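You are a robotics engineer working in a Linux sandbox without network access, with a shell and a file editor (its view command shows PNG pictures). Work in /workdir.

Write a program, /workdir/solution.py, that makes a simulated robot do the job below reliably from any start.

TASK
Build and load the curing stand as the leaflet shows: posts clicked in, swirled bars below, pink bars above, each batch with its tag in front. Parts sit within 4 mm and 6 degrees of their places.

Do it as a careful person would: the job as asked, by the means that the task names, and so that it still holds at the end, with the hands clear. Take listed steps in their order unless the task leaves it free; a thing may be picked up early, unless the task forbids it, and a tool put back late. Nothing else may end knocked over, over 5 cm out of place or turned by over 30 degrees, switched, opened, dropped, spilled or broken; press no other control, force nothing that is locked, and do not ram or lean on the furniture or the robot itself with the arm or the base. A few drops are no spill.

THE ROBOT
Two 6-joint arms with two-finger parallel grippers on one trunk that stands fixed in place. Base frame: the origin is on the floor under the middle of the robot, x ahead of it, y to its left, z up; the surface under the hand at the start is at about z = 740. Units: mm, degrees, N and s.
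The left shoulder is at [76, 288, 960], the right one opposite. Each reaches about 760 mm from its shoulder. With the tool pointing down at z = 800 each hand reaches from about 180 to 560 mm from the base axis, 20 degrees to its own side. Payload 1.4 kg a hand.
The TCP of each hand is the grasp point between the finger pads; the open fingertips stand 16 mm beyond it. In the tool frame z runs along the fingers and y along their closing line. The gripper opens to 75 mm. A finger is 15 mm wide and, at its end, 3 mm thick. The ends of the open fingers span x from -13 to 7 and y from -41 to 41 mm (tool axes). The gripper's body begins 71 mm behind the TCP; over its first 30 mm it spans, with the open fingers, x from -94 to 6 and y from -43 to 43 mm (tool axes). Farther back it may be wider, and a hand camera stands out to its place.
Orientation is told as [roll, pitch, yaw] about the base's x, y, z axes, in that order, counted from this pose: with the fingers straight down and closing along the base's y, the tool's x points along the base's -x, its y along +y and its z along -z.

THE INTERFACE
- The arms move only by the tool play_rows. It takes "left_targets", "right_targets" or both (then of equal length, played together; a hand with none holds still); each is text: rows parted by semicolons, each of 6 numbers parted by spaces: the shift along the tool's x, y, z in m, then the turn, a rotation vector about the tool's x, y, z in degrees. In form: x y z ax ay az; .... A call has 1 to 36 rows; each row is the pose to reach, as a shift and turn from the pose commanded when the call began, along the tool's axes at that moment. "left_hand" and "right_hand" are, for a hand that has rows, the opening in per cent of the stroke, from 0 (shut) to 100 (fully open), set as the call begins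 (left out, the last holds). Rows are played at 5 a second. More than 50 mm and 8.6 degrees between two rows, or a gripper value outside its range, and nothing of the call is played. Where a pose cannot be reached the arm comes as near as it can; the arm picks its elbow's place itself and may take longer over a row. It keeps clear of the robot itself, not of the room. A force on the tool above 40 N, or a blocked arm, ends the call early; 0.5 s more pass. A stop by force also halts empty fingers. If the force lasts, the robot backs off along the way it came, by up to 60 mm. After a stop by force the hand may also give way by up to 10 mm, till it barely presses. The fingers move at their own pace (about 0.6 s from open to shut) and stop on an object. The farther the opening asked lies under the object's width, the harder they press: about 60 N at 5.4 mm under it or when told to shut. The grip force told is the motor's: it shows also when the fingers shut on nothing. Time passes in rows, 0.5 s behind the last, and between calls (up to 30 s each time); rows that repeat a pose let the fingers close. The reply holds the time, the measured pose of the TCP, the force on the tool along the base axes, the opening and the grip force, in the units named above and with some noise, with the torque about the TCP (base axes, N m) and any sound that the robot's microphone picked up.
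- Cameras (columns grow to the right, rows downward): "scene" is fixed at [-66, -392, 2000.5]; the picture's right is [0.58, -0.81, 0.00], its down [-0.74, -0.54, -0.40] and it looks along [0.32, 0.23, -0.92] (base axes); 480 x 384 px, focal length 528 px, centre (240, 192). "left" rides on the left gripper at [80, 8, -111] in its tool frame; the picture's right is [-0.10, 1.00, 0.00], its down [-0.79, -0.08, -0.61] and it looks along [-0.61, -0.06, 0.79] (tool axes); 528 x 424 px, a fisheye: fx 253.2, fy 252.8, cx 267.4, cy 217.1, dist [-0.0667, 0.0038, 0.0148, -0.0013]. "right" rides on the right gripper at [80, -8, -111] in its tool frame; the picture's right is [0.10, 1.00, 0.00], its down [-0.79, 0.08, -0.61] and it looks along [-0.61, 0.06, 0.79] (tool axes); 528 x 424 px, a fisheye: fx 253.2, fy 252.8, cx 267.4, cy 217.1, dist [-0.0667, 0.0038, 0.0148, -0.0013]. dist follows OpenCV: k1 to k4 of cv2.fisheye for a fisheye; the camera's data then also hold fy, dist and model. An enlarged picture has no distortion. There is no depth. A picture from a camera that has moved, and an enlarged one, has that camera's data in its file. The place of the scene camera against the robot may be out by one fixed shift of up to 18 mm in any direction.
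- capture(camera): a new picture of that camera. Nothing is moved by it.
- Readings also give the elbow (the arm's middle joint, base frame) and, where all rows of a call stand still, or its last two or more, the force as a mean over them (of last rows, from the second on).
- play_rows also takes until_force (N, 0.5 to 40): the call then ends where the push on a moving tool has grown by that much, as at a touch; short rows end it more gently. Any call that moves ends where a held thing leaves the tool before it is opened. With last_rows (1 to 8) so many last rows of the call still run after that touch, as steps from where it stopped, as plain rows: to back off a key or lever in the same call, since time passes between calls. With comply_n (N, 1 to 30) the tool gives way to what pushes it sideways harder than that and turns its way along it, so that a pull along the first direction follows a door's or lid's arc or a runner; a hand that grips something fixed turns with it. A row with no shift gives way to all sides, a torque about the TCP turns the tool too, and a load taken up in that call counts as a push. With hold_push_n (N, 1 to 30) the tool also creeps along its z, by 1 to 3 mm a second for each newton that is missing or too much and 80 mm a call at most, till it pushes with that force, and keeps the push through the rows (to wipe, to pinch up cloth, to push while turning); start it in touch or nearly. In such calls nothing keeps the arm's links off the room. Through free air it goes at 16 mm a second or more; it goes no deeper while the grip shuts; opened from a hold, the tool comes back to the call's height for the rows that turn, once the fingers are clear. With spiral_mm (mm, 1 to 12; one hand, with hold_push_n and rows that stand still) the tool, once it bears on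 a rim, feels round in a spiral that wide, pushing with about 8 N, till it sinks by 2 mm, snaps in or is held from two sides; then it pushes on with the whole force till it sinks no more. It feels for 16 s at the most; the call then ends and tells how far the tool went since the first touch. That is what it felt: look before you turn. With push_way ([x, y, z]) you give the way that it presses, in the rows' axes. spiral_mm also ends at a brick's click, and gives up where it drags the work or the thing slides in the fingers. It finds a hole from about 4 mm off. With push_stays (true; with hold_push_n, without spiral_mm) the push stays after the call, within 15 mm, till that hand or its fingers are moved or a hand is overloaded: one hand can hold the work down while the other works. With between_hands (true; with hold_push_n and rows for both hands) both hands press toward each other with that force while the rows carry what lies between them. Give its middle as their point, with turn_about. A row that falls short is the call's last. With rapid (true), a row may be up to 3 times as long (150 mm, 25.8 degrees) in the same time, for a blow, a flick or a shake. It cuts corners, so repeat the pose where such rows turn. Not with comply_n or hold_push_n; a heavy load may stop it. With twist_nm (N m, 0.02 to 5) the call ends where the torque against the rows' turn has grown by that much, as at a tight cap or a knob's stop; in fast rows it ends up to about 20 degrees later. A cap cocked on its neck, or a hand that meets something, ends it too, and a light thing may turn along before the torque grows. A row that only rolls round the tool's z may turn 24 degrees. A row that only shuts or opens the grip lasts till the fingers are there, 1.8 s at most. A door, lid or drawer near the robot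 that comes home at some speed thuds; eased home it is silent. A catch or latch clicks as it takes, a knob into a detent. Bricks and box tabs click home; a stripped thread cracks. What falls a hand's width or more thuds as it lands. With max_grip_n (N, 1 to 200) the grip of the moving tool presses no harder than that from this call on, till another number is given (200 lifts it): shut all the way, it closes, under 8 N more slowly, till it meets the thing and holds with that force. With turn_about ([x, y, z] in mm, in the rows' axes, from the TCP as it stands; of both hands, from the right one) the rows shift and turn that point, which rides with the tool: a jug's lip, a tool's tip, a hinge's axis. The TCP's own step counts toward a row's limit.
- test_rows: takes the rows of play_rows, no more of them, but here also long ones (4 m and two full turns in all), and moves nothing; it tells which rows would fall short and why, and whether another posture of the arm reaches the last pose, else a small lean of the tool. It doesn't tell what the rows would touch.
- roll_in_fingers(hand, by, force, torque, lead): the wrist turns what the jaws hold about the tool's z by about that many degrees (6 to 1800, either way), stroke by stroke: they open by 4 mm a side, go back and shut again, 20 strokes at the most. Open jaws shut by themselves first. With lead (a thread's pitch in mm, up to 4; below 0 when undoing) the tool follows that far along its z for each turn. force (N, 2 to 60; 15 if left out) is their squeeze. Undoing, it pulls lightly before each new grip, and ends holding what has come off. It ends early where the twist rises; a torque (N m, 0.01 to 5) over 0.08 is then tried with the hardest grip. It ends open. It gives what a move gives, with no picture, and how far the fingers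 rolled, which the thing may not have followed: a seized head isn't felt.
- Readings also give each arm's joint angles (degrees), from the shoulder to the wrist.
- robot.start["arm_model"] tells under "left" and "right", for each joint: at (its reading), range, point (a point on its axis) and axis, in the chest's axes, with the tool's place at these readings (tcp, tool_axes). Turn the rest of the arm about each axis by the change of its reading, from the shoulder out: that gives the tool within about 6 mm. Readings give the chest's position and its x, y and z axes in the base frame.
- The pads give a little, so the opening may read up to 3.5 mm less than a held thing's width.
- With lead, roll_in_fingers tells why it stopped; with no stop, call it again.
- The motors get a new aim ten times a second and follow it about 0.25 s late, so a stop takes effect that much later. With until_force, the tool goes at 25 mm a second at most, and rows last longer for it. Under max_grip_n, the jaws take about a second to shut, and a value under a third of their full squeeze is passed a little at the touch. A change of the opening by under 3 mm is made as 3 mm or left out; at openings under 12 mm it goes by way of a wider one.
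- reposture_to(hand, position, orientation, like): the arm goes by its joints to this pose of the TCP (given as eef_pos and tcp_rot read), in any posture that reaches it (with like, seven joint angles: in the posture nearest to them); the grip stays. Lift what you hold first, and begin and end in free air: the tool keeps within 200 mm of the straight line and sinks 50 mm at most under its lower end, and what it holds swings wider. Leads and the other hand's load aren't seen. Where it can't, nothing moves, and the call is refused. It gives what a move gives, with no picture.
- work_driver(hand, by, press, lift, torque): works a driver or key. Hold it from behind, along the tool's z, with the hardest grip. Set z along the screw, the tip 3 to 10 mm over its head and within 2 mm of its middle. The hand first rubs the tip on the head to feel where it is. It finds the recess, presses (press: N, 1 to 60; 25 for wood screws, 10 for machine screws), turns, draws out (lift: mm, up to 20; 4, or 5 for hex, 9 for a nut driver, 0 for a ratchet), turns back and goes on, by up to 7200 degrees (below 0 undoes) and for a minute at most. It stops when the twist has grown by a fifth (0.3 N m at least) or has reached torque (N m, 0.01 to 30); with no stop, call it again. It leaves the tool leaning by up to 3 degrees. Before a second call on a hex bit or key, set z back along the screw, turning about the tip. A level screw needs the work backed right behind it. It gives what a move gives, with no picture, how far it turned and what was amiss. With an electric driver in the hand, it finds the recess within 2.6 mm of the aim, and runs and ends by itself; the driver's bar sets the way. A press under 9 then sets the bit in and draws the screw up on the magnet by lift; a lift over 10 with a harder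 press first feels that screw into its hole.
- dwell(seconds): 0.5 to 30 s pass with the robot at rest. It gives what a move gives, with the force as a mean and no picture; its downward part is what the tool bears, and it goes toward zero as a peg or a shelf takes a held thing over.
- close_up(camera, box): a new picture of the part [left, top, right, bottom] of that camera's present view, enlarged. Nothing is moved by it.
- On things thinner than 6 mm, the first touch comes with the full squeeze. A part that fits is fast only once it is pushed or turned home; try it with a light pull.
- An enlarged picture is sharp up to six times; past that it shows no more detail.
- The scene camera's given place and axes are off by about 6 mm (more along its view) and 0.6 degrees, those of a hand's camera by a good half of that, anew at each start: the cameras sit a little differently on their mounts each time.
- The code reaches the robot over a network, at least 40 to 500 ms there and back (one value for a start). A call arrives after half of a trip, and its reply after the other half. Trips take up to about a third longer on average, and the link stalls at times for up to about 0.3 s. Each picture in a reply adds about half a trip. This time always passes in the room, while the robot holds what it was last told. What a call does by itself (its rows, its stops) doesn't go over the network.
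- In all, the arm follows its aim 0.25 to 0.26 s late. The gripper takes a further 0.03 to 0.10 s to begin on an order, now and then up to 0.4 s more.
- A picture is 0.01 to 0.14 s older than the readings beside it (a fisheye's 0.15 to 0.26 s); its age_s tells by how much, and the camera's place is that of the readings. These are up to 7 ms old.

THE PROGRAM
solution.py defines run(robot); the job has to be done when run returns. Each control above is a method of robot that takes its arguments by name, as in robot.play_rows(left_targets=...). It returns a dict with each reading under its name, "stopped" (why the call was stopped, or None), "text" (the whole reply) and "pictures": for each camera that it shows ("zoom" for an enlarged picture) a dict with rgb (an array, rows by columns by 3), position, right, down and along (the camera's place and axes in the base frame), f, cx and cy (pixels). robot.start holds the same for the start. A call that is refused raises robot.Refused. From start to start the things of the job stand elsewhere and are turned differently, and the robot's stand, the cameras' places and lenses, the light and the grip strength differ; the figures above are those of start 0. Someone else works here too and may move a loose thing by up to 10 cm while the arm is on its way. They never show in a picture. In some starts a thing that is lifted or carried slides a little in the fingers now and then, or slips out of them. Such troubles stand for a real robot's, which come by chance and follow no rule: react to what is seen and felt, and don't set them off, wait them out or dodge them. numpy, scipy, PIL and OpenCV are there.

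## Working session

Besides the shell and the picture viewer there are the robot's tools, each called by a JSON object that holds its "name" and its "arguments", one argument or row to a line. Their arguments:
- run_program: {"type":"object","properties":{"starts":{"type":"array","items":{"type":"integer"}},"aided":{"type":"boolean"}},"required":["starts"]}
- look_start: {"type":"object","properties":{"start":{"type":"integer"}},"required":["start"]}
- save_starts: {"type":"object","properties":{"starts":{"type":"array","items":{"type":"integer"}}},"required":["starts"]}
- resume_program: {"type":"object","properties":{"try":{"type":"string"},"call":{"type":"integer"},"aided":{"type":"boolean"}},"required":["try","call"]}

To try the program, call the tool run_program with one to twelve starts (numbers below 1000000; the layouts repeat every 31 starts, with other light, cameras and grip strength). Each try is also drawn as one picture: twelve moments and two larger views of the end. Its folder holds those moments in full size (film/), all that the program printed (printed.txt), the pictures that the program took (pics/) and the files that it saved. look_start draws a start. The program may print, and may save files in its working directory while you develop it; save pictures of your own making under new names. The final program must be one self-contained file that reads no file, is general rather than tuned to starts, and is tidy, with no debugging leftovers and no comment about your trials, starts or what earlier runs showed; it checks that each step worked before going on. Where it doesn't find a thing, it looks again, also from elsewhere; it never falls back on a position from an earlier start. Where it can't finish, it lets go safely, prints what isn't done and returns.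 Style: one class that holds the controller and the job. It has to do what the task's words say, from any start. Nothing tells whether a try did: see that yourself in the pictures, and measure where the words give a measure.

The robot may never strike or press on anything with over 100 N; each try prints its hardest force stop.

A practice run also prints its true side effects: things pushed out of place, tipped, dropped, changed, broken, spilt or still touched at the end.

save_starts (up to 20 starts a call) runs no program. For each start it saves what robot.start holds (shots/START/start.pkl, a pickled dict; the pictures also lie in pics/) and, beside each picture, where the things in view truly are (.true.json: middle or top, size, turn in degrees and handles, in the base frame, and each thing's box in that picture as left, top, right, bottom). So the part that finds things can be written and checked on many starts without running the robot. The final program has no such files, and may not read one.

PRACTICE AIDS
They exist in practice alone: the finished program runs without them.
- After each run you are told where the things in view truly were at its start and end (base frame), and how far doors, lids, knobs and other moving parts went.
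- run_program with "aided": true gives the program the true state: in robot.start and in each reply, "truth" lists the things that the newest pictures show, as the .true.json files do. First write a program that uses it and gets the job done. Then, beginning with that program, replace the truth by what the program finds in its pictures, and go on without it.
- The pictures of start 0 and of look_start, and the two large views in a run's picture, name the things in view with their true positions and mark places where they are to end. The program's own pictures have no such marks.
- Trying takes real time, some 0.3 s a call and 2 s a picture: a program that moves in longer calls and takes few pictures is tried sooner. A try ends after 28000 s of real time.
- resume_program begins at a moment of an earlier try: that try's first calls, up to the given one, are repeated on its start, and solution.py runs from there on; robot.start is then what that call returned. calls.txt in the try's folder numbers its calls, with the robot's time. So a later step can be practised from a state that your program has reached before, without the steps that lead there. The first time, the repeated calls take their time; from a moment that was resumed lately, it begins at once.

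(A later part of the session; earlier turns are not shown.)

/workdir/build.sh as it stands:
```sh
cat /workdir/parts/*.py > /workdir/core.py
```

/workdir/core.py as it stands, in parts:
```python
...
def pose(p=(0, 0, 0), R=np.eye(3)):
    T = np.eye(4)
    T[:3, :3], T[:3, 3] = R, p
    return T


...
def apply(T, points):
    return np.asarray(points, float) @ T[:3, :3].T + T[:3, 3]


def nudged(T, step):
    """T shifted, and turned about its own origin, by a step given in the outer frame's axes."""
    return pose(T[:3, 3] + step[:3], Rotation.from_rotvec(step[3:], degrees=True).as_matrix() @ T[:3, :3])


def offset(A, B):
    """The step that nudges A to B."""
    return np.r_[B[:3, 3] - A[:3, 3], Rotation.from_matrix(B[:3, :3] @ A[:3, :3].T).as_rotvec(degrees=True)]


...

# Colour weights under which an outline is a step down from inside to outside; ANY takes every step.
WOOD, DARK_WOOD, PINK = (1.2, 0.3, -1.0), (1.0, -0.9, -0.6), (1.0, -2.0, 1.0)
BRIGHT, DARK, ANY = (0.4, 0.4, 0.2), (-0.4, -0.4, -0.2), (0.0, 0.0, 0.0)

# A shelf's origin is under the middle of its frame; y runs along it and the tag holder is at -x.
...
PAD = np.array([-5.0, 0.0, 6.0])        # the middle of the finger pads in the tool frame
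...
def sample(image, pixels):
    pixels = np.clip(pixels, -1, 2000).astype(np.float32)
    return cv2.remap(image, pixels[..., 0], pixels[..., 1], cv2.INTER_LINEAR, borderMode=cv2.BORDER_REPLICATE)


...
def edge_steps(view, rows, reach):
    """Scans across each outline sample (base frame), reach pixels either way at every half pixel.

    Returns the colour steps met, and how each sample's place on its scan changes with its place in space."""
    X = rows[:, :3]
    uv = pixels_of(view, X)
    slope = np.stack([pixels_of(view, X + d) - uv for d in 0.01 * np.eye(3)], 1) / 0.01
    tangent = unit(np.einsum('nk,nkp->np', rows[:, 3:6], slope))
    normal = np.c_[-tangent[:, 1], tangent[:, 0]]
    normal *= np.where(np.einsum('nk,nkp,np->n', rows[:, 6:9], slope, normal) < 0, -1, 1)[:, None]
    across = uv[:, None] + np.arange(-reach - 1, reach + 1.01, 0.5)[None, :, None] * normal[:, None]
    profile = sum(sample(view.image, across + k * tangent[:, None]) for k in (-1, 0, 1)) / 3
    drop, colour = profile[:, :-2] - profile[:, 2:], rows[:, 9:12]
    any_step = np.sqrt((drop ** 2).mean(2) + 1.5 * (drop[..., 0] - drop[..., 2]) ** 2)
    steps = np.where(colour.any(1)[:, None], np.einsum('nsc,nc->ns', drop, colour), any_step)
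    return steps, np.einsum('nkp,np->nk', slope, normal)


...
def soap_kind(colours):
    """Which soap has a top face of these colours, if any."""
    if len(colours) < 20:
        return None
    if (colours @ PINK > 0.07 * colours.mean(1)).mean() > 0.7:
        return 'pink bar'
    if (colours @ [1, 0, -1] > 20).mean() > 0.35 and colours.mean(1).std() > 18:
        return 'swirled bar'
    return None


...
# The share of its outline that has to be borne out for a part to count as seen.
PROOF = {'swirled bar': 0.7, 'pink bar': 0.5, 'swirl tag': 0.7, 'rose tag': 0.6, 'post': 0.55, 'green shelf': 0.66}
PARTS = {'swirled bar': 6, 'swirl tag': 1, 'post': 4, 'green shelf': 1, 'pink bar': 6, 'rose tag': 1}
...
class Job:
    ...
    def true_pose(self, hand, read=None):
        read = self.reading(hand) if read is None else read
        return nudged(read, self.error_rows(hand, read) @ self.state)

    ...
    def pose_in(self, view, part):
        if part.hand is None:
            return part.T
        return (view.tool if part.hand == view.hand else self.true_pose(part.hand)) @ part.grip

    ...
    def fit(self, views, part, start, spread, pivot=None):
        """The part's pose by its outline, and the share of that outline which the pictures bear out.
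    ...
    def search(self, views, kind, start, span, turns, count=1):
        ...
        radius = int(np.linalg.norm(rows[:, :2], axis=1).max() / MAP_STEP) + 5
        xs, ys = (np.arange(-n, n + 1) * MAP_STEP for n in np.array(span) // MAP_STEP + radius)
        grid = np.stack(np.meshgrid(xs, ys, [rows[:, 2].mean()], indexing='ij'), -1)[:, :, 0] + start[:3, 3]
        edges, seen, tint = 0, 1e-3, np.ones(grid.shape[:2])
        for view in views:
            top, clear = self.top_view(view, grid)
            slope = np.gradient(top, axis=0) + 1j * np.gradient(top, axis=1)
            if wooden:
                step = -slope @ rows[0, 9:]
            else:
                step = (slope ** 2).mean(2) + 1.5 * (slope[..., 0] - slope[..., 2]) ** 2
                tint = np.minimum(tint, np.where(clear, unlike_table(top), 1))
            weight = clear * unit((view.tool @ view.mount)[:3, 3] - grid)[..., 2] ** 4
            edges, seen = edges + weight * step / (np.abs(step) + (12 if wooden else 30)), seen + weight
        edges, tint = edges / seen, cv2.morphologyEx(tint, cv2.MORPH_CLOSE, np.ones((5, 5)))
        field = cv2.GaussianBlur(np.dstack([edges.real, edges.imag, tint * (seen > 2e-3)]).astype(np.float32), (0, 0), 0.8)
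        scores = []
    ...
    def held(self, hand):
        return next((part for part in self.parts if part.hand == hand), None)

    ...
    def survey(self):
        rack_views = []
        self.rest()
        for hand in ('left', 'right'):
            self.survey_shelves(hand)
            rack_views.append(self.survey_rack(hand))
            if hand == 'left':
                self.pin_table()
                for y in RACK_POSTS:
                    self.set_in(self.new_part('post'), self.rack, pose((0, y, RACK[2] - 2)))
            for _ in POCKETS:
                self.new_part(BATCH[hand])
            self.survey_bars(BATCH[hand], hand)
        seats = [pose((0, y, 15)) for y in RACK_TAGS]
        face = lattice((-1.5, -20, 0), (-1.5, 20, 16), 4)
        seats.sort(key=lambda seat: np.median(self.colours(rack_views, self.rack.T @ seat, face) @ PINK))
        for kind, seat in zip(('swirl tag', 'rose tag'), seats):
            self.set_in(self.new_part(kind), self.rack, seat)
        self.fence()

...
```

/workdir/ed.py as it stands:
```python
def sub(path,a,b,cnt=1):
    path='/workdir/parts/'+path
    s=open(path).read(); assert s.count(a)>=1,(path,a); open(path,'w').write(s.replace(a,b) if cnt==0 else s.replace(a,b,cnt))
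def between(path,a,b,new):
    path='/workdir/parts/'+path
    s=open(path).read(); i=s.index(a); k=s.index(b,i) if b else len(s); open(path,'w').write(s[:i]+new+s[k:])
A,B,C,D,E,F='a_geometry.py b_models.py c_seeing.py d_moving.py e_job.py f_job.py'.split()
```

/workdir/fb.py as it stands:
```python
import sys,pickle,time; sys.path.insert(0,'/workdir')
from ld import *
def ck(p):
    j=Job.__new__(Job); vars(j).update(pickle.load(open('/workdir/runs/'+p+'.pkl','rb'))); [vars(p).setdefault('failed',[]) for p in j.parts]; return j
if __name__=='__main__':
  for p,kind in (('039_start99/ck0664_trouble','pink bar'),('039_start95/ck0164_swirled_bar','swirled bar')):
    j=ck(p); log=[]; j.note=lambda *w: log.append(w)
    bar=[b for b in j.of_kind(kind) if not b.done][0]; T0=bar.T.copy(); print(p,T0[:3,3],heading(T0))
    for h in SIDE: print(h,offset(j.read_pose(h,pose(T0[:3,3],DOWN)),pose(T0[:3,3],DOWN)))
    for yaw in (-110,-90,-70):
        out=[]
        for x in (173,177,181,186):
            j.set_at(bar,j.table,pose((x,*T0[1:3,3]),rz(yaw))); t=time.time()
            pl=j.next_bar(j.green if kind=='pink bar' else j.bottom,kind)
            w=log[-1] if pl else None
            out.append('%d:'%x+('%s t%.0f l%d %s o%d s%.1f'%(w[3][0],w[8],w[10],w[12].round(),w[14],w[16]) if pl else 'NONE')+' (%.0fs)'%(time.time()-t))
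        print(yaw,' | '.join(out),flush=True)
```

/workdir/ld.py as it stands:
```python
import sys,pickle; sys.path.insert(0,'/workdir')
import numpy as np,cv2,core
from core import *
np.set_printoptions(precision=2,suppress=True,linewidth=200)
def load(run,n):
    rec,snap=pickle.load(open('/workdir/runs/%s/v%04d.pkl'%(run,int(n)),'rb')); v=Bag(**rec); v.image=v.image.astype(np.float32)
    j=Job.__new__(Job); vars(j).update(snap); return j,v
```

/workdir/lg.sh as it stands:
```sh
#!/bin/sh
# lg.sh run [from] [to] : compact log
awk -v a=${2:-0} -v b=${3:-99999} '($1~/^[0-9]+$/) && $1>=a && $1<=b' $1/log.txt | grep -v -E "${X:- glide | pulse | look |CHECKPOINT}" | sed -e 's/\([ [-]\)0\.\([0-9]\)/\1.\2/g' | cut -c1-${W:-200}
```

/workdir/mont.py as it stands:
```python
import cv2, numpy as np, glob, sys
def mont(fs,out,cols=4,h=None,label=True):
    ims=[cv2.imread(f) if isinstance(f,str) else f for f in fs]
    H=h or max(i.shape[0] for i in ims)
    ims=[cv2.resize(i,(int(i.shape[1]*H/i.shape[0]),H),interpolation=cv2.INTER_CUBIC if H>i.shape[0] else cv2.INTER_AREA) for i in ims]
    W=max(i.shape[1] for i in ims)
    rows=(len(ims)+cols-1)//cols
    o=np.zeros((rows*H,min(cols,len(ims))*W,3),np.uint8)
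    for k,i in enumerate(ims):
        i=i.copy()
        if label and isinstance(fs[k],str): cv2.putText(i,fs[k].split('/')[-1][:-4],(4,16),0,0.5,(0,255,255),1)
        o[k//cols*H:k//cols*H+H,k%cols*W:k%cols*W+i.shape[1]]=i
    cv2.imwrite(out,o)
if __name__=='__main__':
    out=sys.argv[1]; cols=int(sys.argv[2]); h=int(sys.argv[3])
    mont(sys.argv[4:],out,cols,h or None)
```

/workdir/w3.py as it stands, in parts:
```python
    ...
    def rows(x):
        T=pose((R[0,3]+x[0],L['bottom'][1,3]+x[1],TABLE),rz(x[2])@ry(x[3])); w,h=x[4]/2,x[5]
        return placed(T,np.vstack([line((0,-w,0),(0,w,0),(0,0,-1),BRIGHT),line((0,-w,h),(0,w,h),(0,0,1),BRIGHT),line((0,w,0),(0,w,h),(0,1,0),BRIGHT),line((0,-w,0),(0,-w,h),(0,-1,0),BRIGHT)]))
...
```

View /workdir/v/m.jpg

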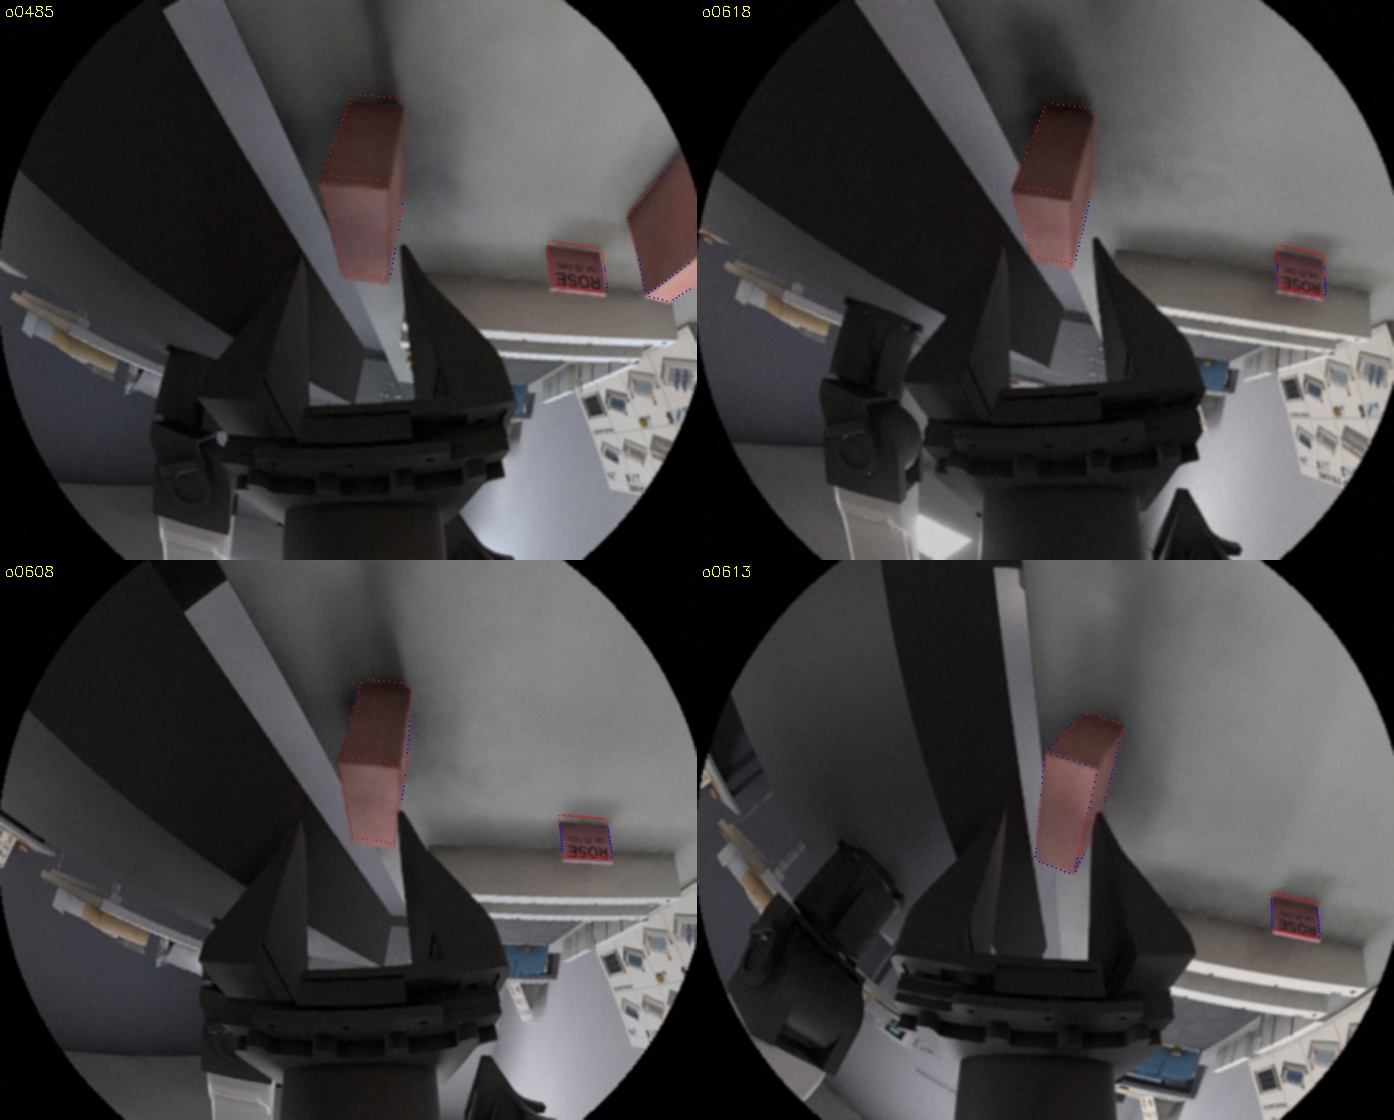

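```bash
cd /workdir && cat > e15.py <<'E'
from ed import *
sub(B,"""# Colour weights under which an outline is a step down from inside to outside; ANY takes every step.
WOOD, DARK_WOOD, PINK = (1.2, 0.3, -1.0), (1.0, -0.9, -0.6), (1.0, -2.0, 1.0)
BRIGHT, DARK, ANY = (0.4, 0.4, 0.2), (-0.4, -0.4, -0.2), (0.0, 0.0, 0.0)
""","""# Weights under which an outline is a step down from inside to outside: for red, green, blue and for a step of any colour.
WOOD, DARK_WOOD, PINK = (1.2, 0.3, -1.0, 0), (1.0, -0.9, -0.6, 0), (1.0, -2.0, 1.0, 0.5)
BRIGHT, DARK, ANY = (0.4, 0.4, 0.2, 0), (-0.4, -0.4, -0.2, 0), (0, 0, 0, 1.0)
""")
sub(B,"""    drop, colour = profile[:, :-2] - profile[:, 2:], rows[:, 9:12]
""","""    drop = profile[:, :-2] - profile[:, 2:]
""")
sub(B,"""    steps = np.where(colour.any(1)[:, None], np.einsum('nsc,nc->ns', drop, colour), any_step)
    return steps, np.einsum""","""    return np.einsum('nsc,nc->ns', np.dstack([drop, any_step]), rows[:, 9:]), np.einsum""")
sub(B,"(colours @ PINK > 0.07","(colours @ PINK[:3] > 0.07")
sub(C,"step = -slope @ rows[0, 9:]","step = -slope @ rows[0, 9:12]")
sub(E,"face) @ PINK))","face) @ PINK[:3]))")
E
python3 e15.py && sh build.sh && cat > pk.py <<'E'
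"""edge measure for pink things: support at the right pose, scatter from perturbed starts, support at wrong poses"""
import sys,glob,re,os,random
from ld import *
kind,what=sys.argv[1:3]; N=int(sys.argv[3]); cases=[]
for f in sorted(glob.glob('runs/039*/log.txt')+glob.glob('runs/042*/log.txt')):
    for l in open(f):
        w=l.split()
        if len(w)>5 and w[2]==what and ' '.join(w[3:5])==kind and os.path.exists(f[:-7]+'v%04d.pkl'%int(w[0])): cases.append((f[5:-8],int(w[0]),int(w[5]) if what=='follow' else None,float(w[-1])))
cases=sorted({c[:3]:c for c in cases}.values(),key=lambda c:c[3]); random.seed(1)
cases=cases[:N//3]+random.sample(cases[N//3:],min(N-N//3,len(cases)-N//3))
res={}
for run,n,num,s0 in cases:
    j,v=load(run,n)
    if what=='follow': p=j.parts[num]
    elif what=='grip': p=j.held(v.hand)
    else: p=j.task.part if j.task.part.done else min((q for q in j.parts if q.kind==kind and q.done),key=lambda q:np.linalg.norm(q.T[:2,3]-v.tool[:2,3]),default=None)
    if p is None or p.T is None: continue
    T0=j.pose_in(v,p); base=None
    for a in (0,.35,.6,'any'):
        core.PINK=(1,-2,1,a) if a!='any' else (0,0,0,1); rng=np.random.default_rng(n)
        sp=p.style.play if what=='grip' else p.style.spread if what=='follow' else np.array((1,1,.5,.5,1,1)); pv=apply(v.tool,PAD) if what=='grip' else None
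        T,s=j.fit([v],p,T0,sp,pv); base=T if base is None else base
        ds=[offset(T,j.fit([v],p,T0@nudged(np.eye(4),rng.normal(size=6)*sp*.7),sp,pv)[0]) for _ in range(3)]
        wrong=j.fit([v],p,pose((*(rng.choice([-1,1],2)*(18,25)),0))@T0,sp*3,pv) if what!='grip' else (T,0)
        res.setdefault(a,[]).append((s,np.abs(ds)[:,:3].max(),np.linalg.norm(offset(base,T)[:3]),wrong[1]*(np.linalg.norm(offset(T,wrong[0])[:2])>6)))
for a,r in res.items():
    r=np.array(r); print(a,len(r),'support min/10%/med',np.percentile(r[:,0],(0,10,50)),'scatter med/90/max',np.percentile(r[:,1],(50,90,100)),'shift vs old',np.percentile(r[:,2],(50,90,100)),'wrong 90/max',np.percentile(r[:,3],(90,100)))
E
(python3 pk.py 'pink bar' follow 60; python3 pk.py 'pink bar' result 45) > /tmp/a.txt & (python3 pk.py 'pink bar' grip 60;  python3 pk.py 'rose tag' follow 40; python3 pk.py 'rose tag' grip 45; python3 pk.py 'rose tag' result 30) > /tmp/b.txt; wait; cat /tmp/a.txt /tmp/b.txt
```

```text
0 60 support min/10%/med [0.39 0.43 0.69] scatter med/90/max [0.53 1.06 1.58] shift vs old [0. 0. 0.] wrong 90/max [0.35 0.6 ]
0.35 60 support min/10%/med [0.8  0.83 0.96] scatter med/90/max [0.38 0.81 1.25] shift vs old [0.28 1.22 2.06] wrong 90/max [0.48 0.59]
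0.6 60 support min/10%/med [0.86 0.92 0.99] scatter med/90/max [0.33 0.8  1.22] shift vs old [0.33 1.49 2.32] wrong 90/max [0.51 0.67]
any 60 support min/10%/med [0.85 0.88 0.98] scatter med/90/max [0.34 0.81 1.27] shift vs old [0.44 1.45 2.31] wrong 90/max [0.52 0.61]
0 45 support min/10%/med [0.63 0.76 0.82] scatter med/90/max [0.43 0.69 0.98] shift vs old [0. 0. 0.] wrong 90/max [0.2 0.3]
0.35 45 support min/10%/med [0.89 0.91 0.95] scatter med/90/max [0.35 0.57 0.76] shift vs old [0.17 0.29 0.41] wrong 90/max [0.44 0.53]
0.6 45 support min/10%/med [0.92 0.94 0.98] scatter med/90/max [0.35 0.56 0.75] shift vs old [0.23 0.36 0.41] wrong 90/max [0.55 0.62]
any 45 support min/10%/med [0.79 0.84 0.9 ] scatter med/90/max [0.39 0.58 0.83] shift vs old [0.36 0.5  0.62] wrong 90/max [0.59 0.71]
0 51 support min/10%/med [0.57 0.59 0.74] scatter med/90/max [0.26 0.57 1.39] shift vs old [0. 0. 0.] wrong 90/max [0. 0.]
0.35 51 support min/10%/med [0.8  0.86 0.94] scatter med/90/max [0.2  0.47 1.02] shift vs old [0.22 0.68 1.17] wrong 90/max [0. 0.]
0.6 51 support min/10%/med [0.85 0.88 0.95] scatter med/90/max [0.21 0.54 2.14] shift vs old [0.32 1.11 2.01] wrong 90/max [0. 0.]
any 51 support min/10%/med [0.73 0.84 0.93] scatter med/90/max [0.23 1.02 3.56] shift vs old [0.48 1.5  3.05] wrong 90/max [0. 0.]
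0 33 support min/10%/med [0.68 0.8  0.97] scatter med/90/max [0.58 1.04 2.73] shift vs old [0. 0. 0.] wrong 90/max [0.37 0.54]
0.35 33 support min/10%/med [0.9  0.95 1.  ] scatter med/90/max [0.57 1.14 2.77] shift vs old [0.1  0.16 0.45] wrong 90/max [0.47 0.5 ]
0.6 33 support min/10%/med [0.92 0.96 1.  ] scatter med/90/max [0.57 1.15 2.77] shift vs old [0.1  0.23 0.52] wrong 90/max [0.56 0.72]
any 33 support min/10%/med [0.73 0.89 0.98] scatter med/90/max [0.47 1.2  2.76] shift vs old [0.15 0.36 0.57] wrong 90/max [0.47 0.85]
0 40 support min/10%/med [0.56 0.6  0.75] scatter med/90/max [0.4  0.58 0.85] shift vs old [0. 0. 0.] wrong 90/max [0. 0.]
0.35 40 support min/10%/med [0.76 0.81 0.87] scatter med/90/max [0.41 0.57 0.69] shift vs old [0.19 0.8  1.36] wrong 90/max [0. 0.]
0.6 40 support min/10%/med [0.79 0.84 0.9 ] scatter med/90/max [0.4  0.58 0.73] shift vs old [0.4  1.05 1.45] wrong 90/max [0. 0.]
any 40 support min/10%/med [0.74 0.79 0.88] scatter med/90/max [ 0.47  4.7  14.81] shift vs old [1.02 5.17 9.99] wrong 90/max [0. 0.]
0 15 support min/10%/med [0.73 0.74 0.85] scatter med/90/max [0.41 0.58 1.17] shift vs old [0. 0. 0.] wrong 90/max [0.28 0.31]
0.35 15 support min/10%/med [0.89 0.91 0.97] scatter med/90/max [0.44 0.57 1.  ] shift vs old [0.08 0.12 0.14] wrong 90/max [0.42 0.49]
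0.6 15 support min/10%/med [0.9  0.92 0.98] scatter med/90/max [0.43 0.56 0.95] shift vs old [0.1  0.17 0.21] wrong 90/max [0.53 0.62]
any 15 support min/10%/med [0.88 0.89 0.95] scatter med/90/max [0.44 0.68 0.87] shift vs old [0.14 0.25 0.29] wrong 90/max [0.7  0.72]
```

```bash
cd /workdir && python3 - <<'E'
from ed import *
sub(B,"(1.0, -2.0, 1.0, 0.5)","(1.0, -2.0, 1.0, 0.35)")
sub(C,"'pink bar': 0.5, 'swirl tag': 0.7, 'rose tag': 0.6,","'pink bar': 0.66, 'swirl tag': 0.7, 'rose tag': 0.66,")
E
sh build.sh; grep -h ' bar pink bar' runs/039*/log.txt runs/042*/log.txt | awk '{print $6}' | sort -n | head -8 | tr '\n' ' '; echo; X=' pulse |CHECKPOINT| look | trim ' sh lg.sh runs/042_start16 526 600 | grep -v ' glide' | cut -c1-150 | head -24;  X=' pulse |CHECKPOINT| trim ' sh lg.sh runs/042_start18 184 230 | cut -c1-170 | head -34; ls runs/042_start16/o05[3-6]* runs/042_start18/o0[12]9* runs/042_start18/o02* | tr '\n' ' '
```

```text
0.60 0.66 0.67 0.67 0.70 0.71 0.71 0.72 
526 1008 result pink bar [-.68 -.82 -.38 -.06 -.60 -.08] .79
526 1008 plan pink bar 13 right turn 180 0 tilt 28.00 lean 0 at [.00 .00 13.0] open 44 spare 8
529 1020 follow pink bar 13 [2.63 -2.07 .15 -.07 .11 -.11] .88
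529 1020 follow pink bar 17 [2.65 .10 .11 .27 -.13 .98] .97
533 1027 at grasp [-.25 .38 .87 -.20 .16 -.08]
534 1030 closed 27.70 27.90
536 1036 STOP stopped in row 8 (right hand): the held thing left the tool; the commanded pose is now the measured one [] .00
536 1036 TROUBLE the pink bar slipped out
543 1057 refound pink bar 0 None
545 1071 refound pink bar 0 None
547 1087 refound pink bar 0 None
553 1115 bar pink bar .99 [204.9 -174.4] -67.52
553 1115 bar pink bar .89 [525.1 -192.7] -105.34
565 1143 bar pink bar .60 [653.3 61.8] 74.48
565 1143 plan pink bar 17 right turn 180 0 tilt 28.00 lean 0 at [.00 .00 13.0] open 44 spare 8
568 1156 follow pink bar 17 [-1.19 -.71 .01 .17 -.02 -.05] .85
574 1166 at grasp [.25 .26 .87 -.46 .21 .04]
575 1169 closed 27.70 28.20
579 1181 grip pink bar [2.60 -.24 -.19 -.11 -.91 .05] .81
579 1181 miss [-1.36 1.68 -4.5 .24 .56 .31]
584 1187 grip pink bar [.23 -.09 -.28 -.13 .13 -.02] .74
584 1187 miss [1.21 -.64 .06 .01 -.42 -.05]
587 1191 grip pink bar [-.15 -.02 .23 -.11 -.20 .03] .75
587 1191 miss [-.06 -.51 -.48 .17 .11 -.06]
184 376 look left [426.4 47.7 837.7] jump [.22 .07 -.15 .01 .00 .12] b0.99 g1.00
184 376 result swirled bar [.82 -.17 .51 .20 -1.41 -.08] .99
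184 376 plan swirl tag 19 left turn 0 0 tilt 20.00 lean -6 at [.00 .00 13.0] open 63 spare 8
185 381 glide left [-1.12 .15 -1.63 .27 .19 -.00] q [-26.2 57.4 57.6 48.6 3.4 30.1] [.12 -.13 -.01 -.08 -.17 -.09] [1.00 1.00 1.00 -1.00 1.00 -1.00]
186 381 look left [522.7 39.8 814.7] jump [-.89 -2.16 1.37 -.15 .14 -.10] b1.00 r0.89
186 381 follow swirl tag 19 [-.13 -.18 .09 -.01 .36 .15] 1.00
188 385 glide left [1.11 -.95 1.96 -.10 -.13 -.13] q [-26.4 60.1 60.5 43.1 4.3 30.3] [.04 .01 .44 -.32 .04 .07] [.00 1.00 1.00 -1.00 .00 .00]
193 392 at grasp [.23 -.58 1.02 .03 -.17 .10]
194 395 closed 50.40 13.60
195 397 glide left [-.20 -.32 -.14 -.15 .03 -.06] q [-26.0 58.4 58.6 46.8 3.5 30.2] [.04 .03 -.11 .03 .15 .05] [.00 -1.00 -1.00 1.00 -1.00 -1.00]
196 400 STOP stopped in row 6 (left hand): the held thing left the tool; the commanded pose is now the measured one [] 22.40
196 400 TROUBLE the swirl tag slipped out
197 403 glide left [3.1 -.96 -6.8 .02 -.07 -.00] q [-25.9 59.7 24.3 78.2 3.3 30.1] [.01 -.50 -.74 1.27 -.02 .01] [.00 1.00 -1.00 1.00 .00 .00]
198 408 glide left [-1.06 .07 -2.47 -.02 .23 -.04] q [-26.8 42.7 62.9 58.5 -.21 2.72] [-.01 -.13 -.33 .23 .09 .02] [-1.00 1.00 1.00 -1.00 -1.00 -1.00]
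199 408 look left [485.9 67.6 906.3] jump [1.85 2.38 .49 .27 -.17 .19] b1.00 g1.00 r0.93
200 413 glide left [-1.43 .16 .02 .12 .28 .10] q [-13.5 46.0 56.5 70.9 -17.4 -54.1] [-.02 .11 -.18 -.23 -.08 -.11] [1.00 1.00 -1.00 1.00 -1.00 -1.00]
201 413 look left [515.3 160.9 908.2] jump [-1.14 -.58 -.05 -.08 -.01 -.31] b0.98 g0.94 r1.00
202 421 glide left [.21 -.68 -1.57 .10 -.14 .05] q [-49.2 48.9 61.7 55.5 35.9 64.4] [.06 -.23 .11 .04 -.26 -.16] [-1.00 1.00 1.00 -1.00 1.00 1.00]
203 421 look left [435.4 -60.2 877.0] jump [1.02 .26 -2.02 -.14 .08 .12] b0.96
203 421 refound swirl tag 0 None
204 428 glide left [-.32 -.07 -.48 .02 .14 .09] q [-23.1 41.9 68.8 43.4 -2.20 -.49] [.04 -.14 .13 -.11 .00 -.09] [1.00 -1.00 1.00 -1.00 -1.00 -1.00]
205 428 look left [531.3 76.1 897.5] jump [-1.38 -1.24 1.47 .12 .19 -.25] b1.00 r0.90
205 428 refound swirl tag 0 None
206 434 glide left [-.11 1.62 -.31 .09 .08 -.13] q [-31.0 45.3 56.0 72.7 .50 7.1] [-.11 .23 -.40 .17 -.10 .20] [-1.00 1.00 -1.00 1.00 1.00 1.00]
207 434 look left [439.1 55.2 915.2] jump [.41 1.45 -.03 .02 -.11 .43] b0.99 g1.00 r0.87
207 434 refound swirl tag 0 None
207 434 GIVEUP the swirl tag was not found again
208 443 glide left [1.66 -.21 -.85 -.29 -.45 .02] q [24.3 9.5 97.4 77.5 -.28 -19.6] [-.14 -.05 .09 .34 .42 .19] [1.00 -1.00 1.00 -1.00 -1.00 -1.00]
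209 445 glide right [1.79 -2.20 -2.54 -.34 .05 -.34] q [-21.9 8.4 98.0 72.8 1.16 24.7] [.14 -.56 .07 .54 .36 .19] [1.00 1.00 1.00 -1.00 -1.00 -1.00]
runs/042_start16/o0539.jpg runs/042_start16/o0541.jpg runs/042_start16/o0543.jpg runs/042_start16/o0545.jpg runs/042_start16/o0547.jpg runs/042_start16/o0549.jpg runs/042_start16/o0551.jpg runs/042_start16/o0553.jpg runs/042_start16/o0555.jpg runs/042_start16/o0557.jpg runs/042_start16/o0559.jpg runs/042_start16/o0561.jpg runs/042_start16/o0563.jpg runs/042_start16/o0565.jpg runs/042_start16/o0568.jpg runs/042_start18/o0199.jpg runs/042_start18/o0201.jpg runs/042_start18/o0203.jpg runs/042_start18/o0205.jpg runs/042_start18/o0207.jpg 
```

```bash
cd /workdir && python3 mont.py v/m.jpg 2 560 runs/042_start16/o0539.jpg runs/042_start16/o0545.jpg runs/042_start18/o0199.jpg runs/042_start18/o0205.jpg; python3 - <<'E'
import sys; sys.path.insert(0,'/workdir')
from fb import *
for p in ('042_start16/ck0536_trouble','042_start18/ck0196_trouble','039_start99/ck0062_trouble','039_start101/ck0519_trouble','036_start66/ck0116_trouble'):
    j=ck(p); q=j.task.part; print(p,q.kind,'last',q.T[:3,3],'source tool',j.task.source[:3,3],'tool',j.true_pose(j.task.hand)[:3,3],'tiltz',q.T[:3,2])
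E
```

```text
042_start16/ck0536_trouble pink bar last [ 488.38 -156.6   941.13] source tool [ 455.32 -165.29  785.29] tool [ 488.93 -163.69  957.81] tiltz [-0.1  -0.04  0.99]
042_start18/ck0196_trouble swirl tag last [533.03  38.71 880.53] source tool [524.53  41.72 781.11] tool [526.3   40.99 898.18] tiltz [-0.01  0.12  0.99]
039_start99/ck0062_trouble swirled bar last [266.14 321.68 841.72] source tool [262.85 327.97 787.72] tool [264.17 328.13 858.07] tiltz [-0.01  0.    1.  ]
039_start101/ck0519_trouble pink bar last [ 316.41 -199.25  922.64] source tool [ 318.41 -206.04  787.27] tool [ 313.62 -191.32  938.68] tiltz [-0.24  0.07  0.97]
036_start66/ck0116_trouble swirled bar last [461.02 369.4  844.84] source tool [453.62 364.5  787.23] tool [455.85 362.44 860.57] tiltz [-0.26 -0.03  0.97]
```

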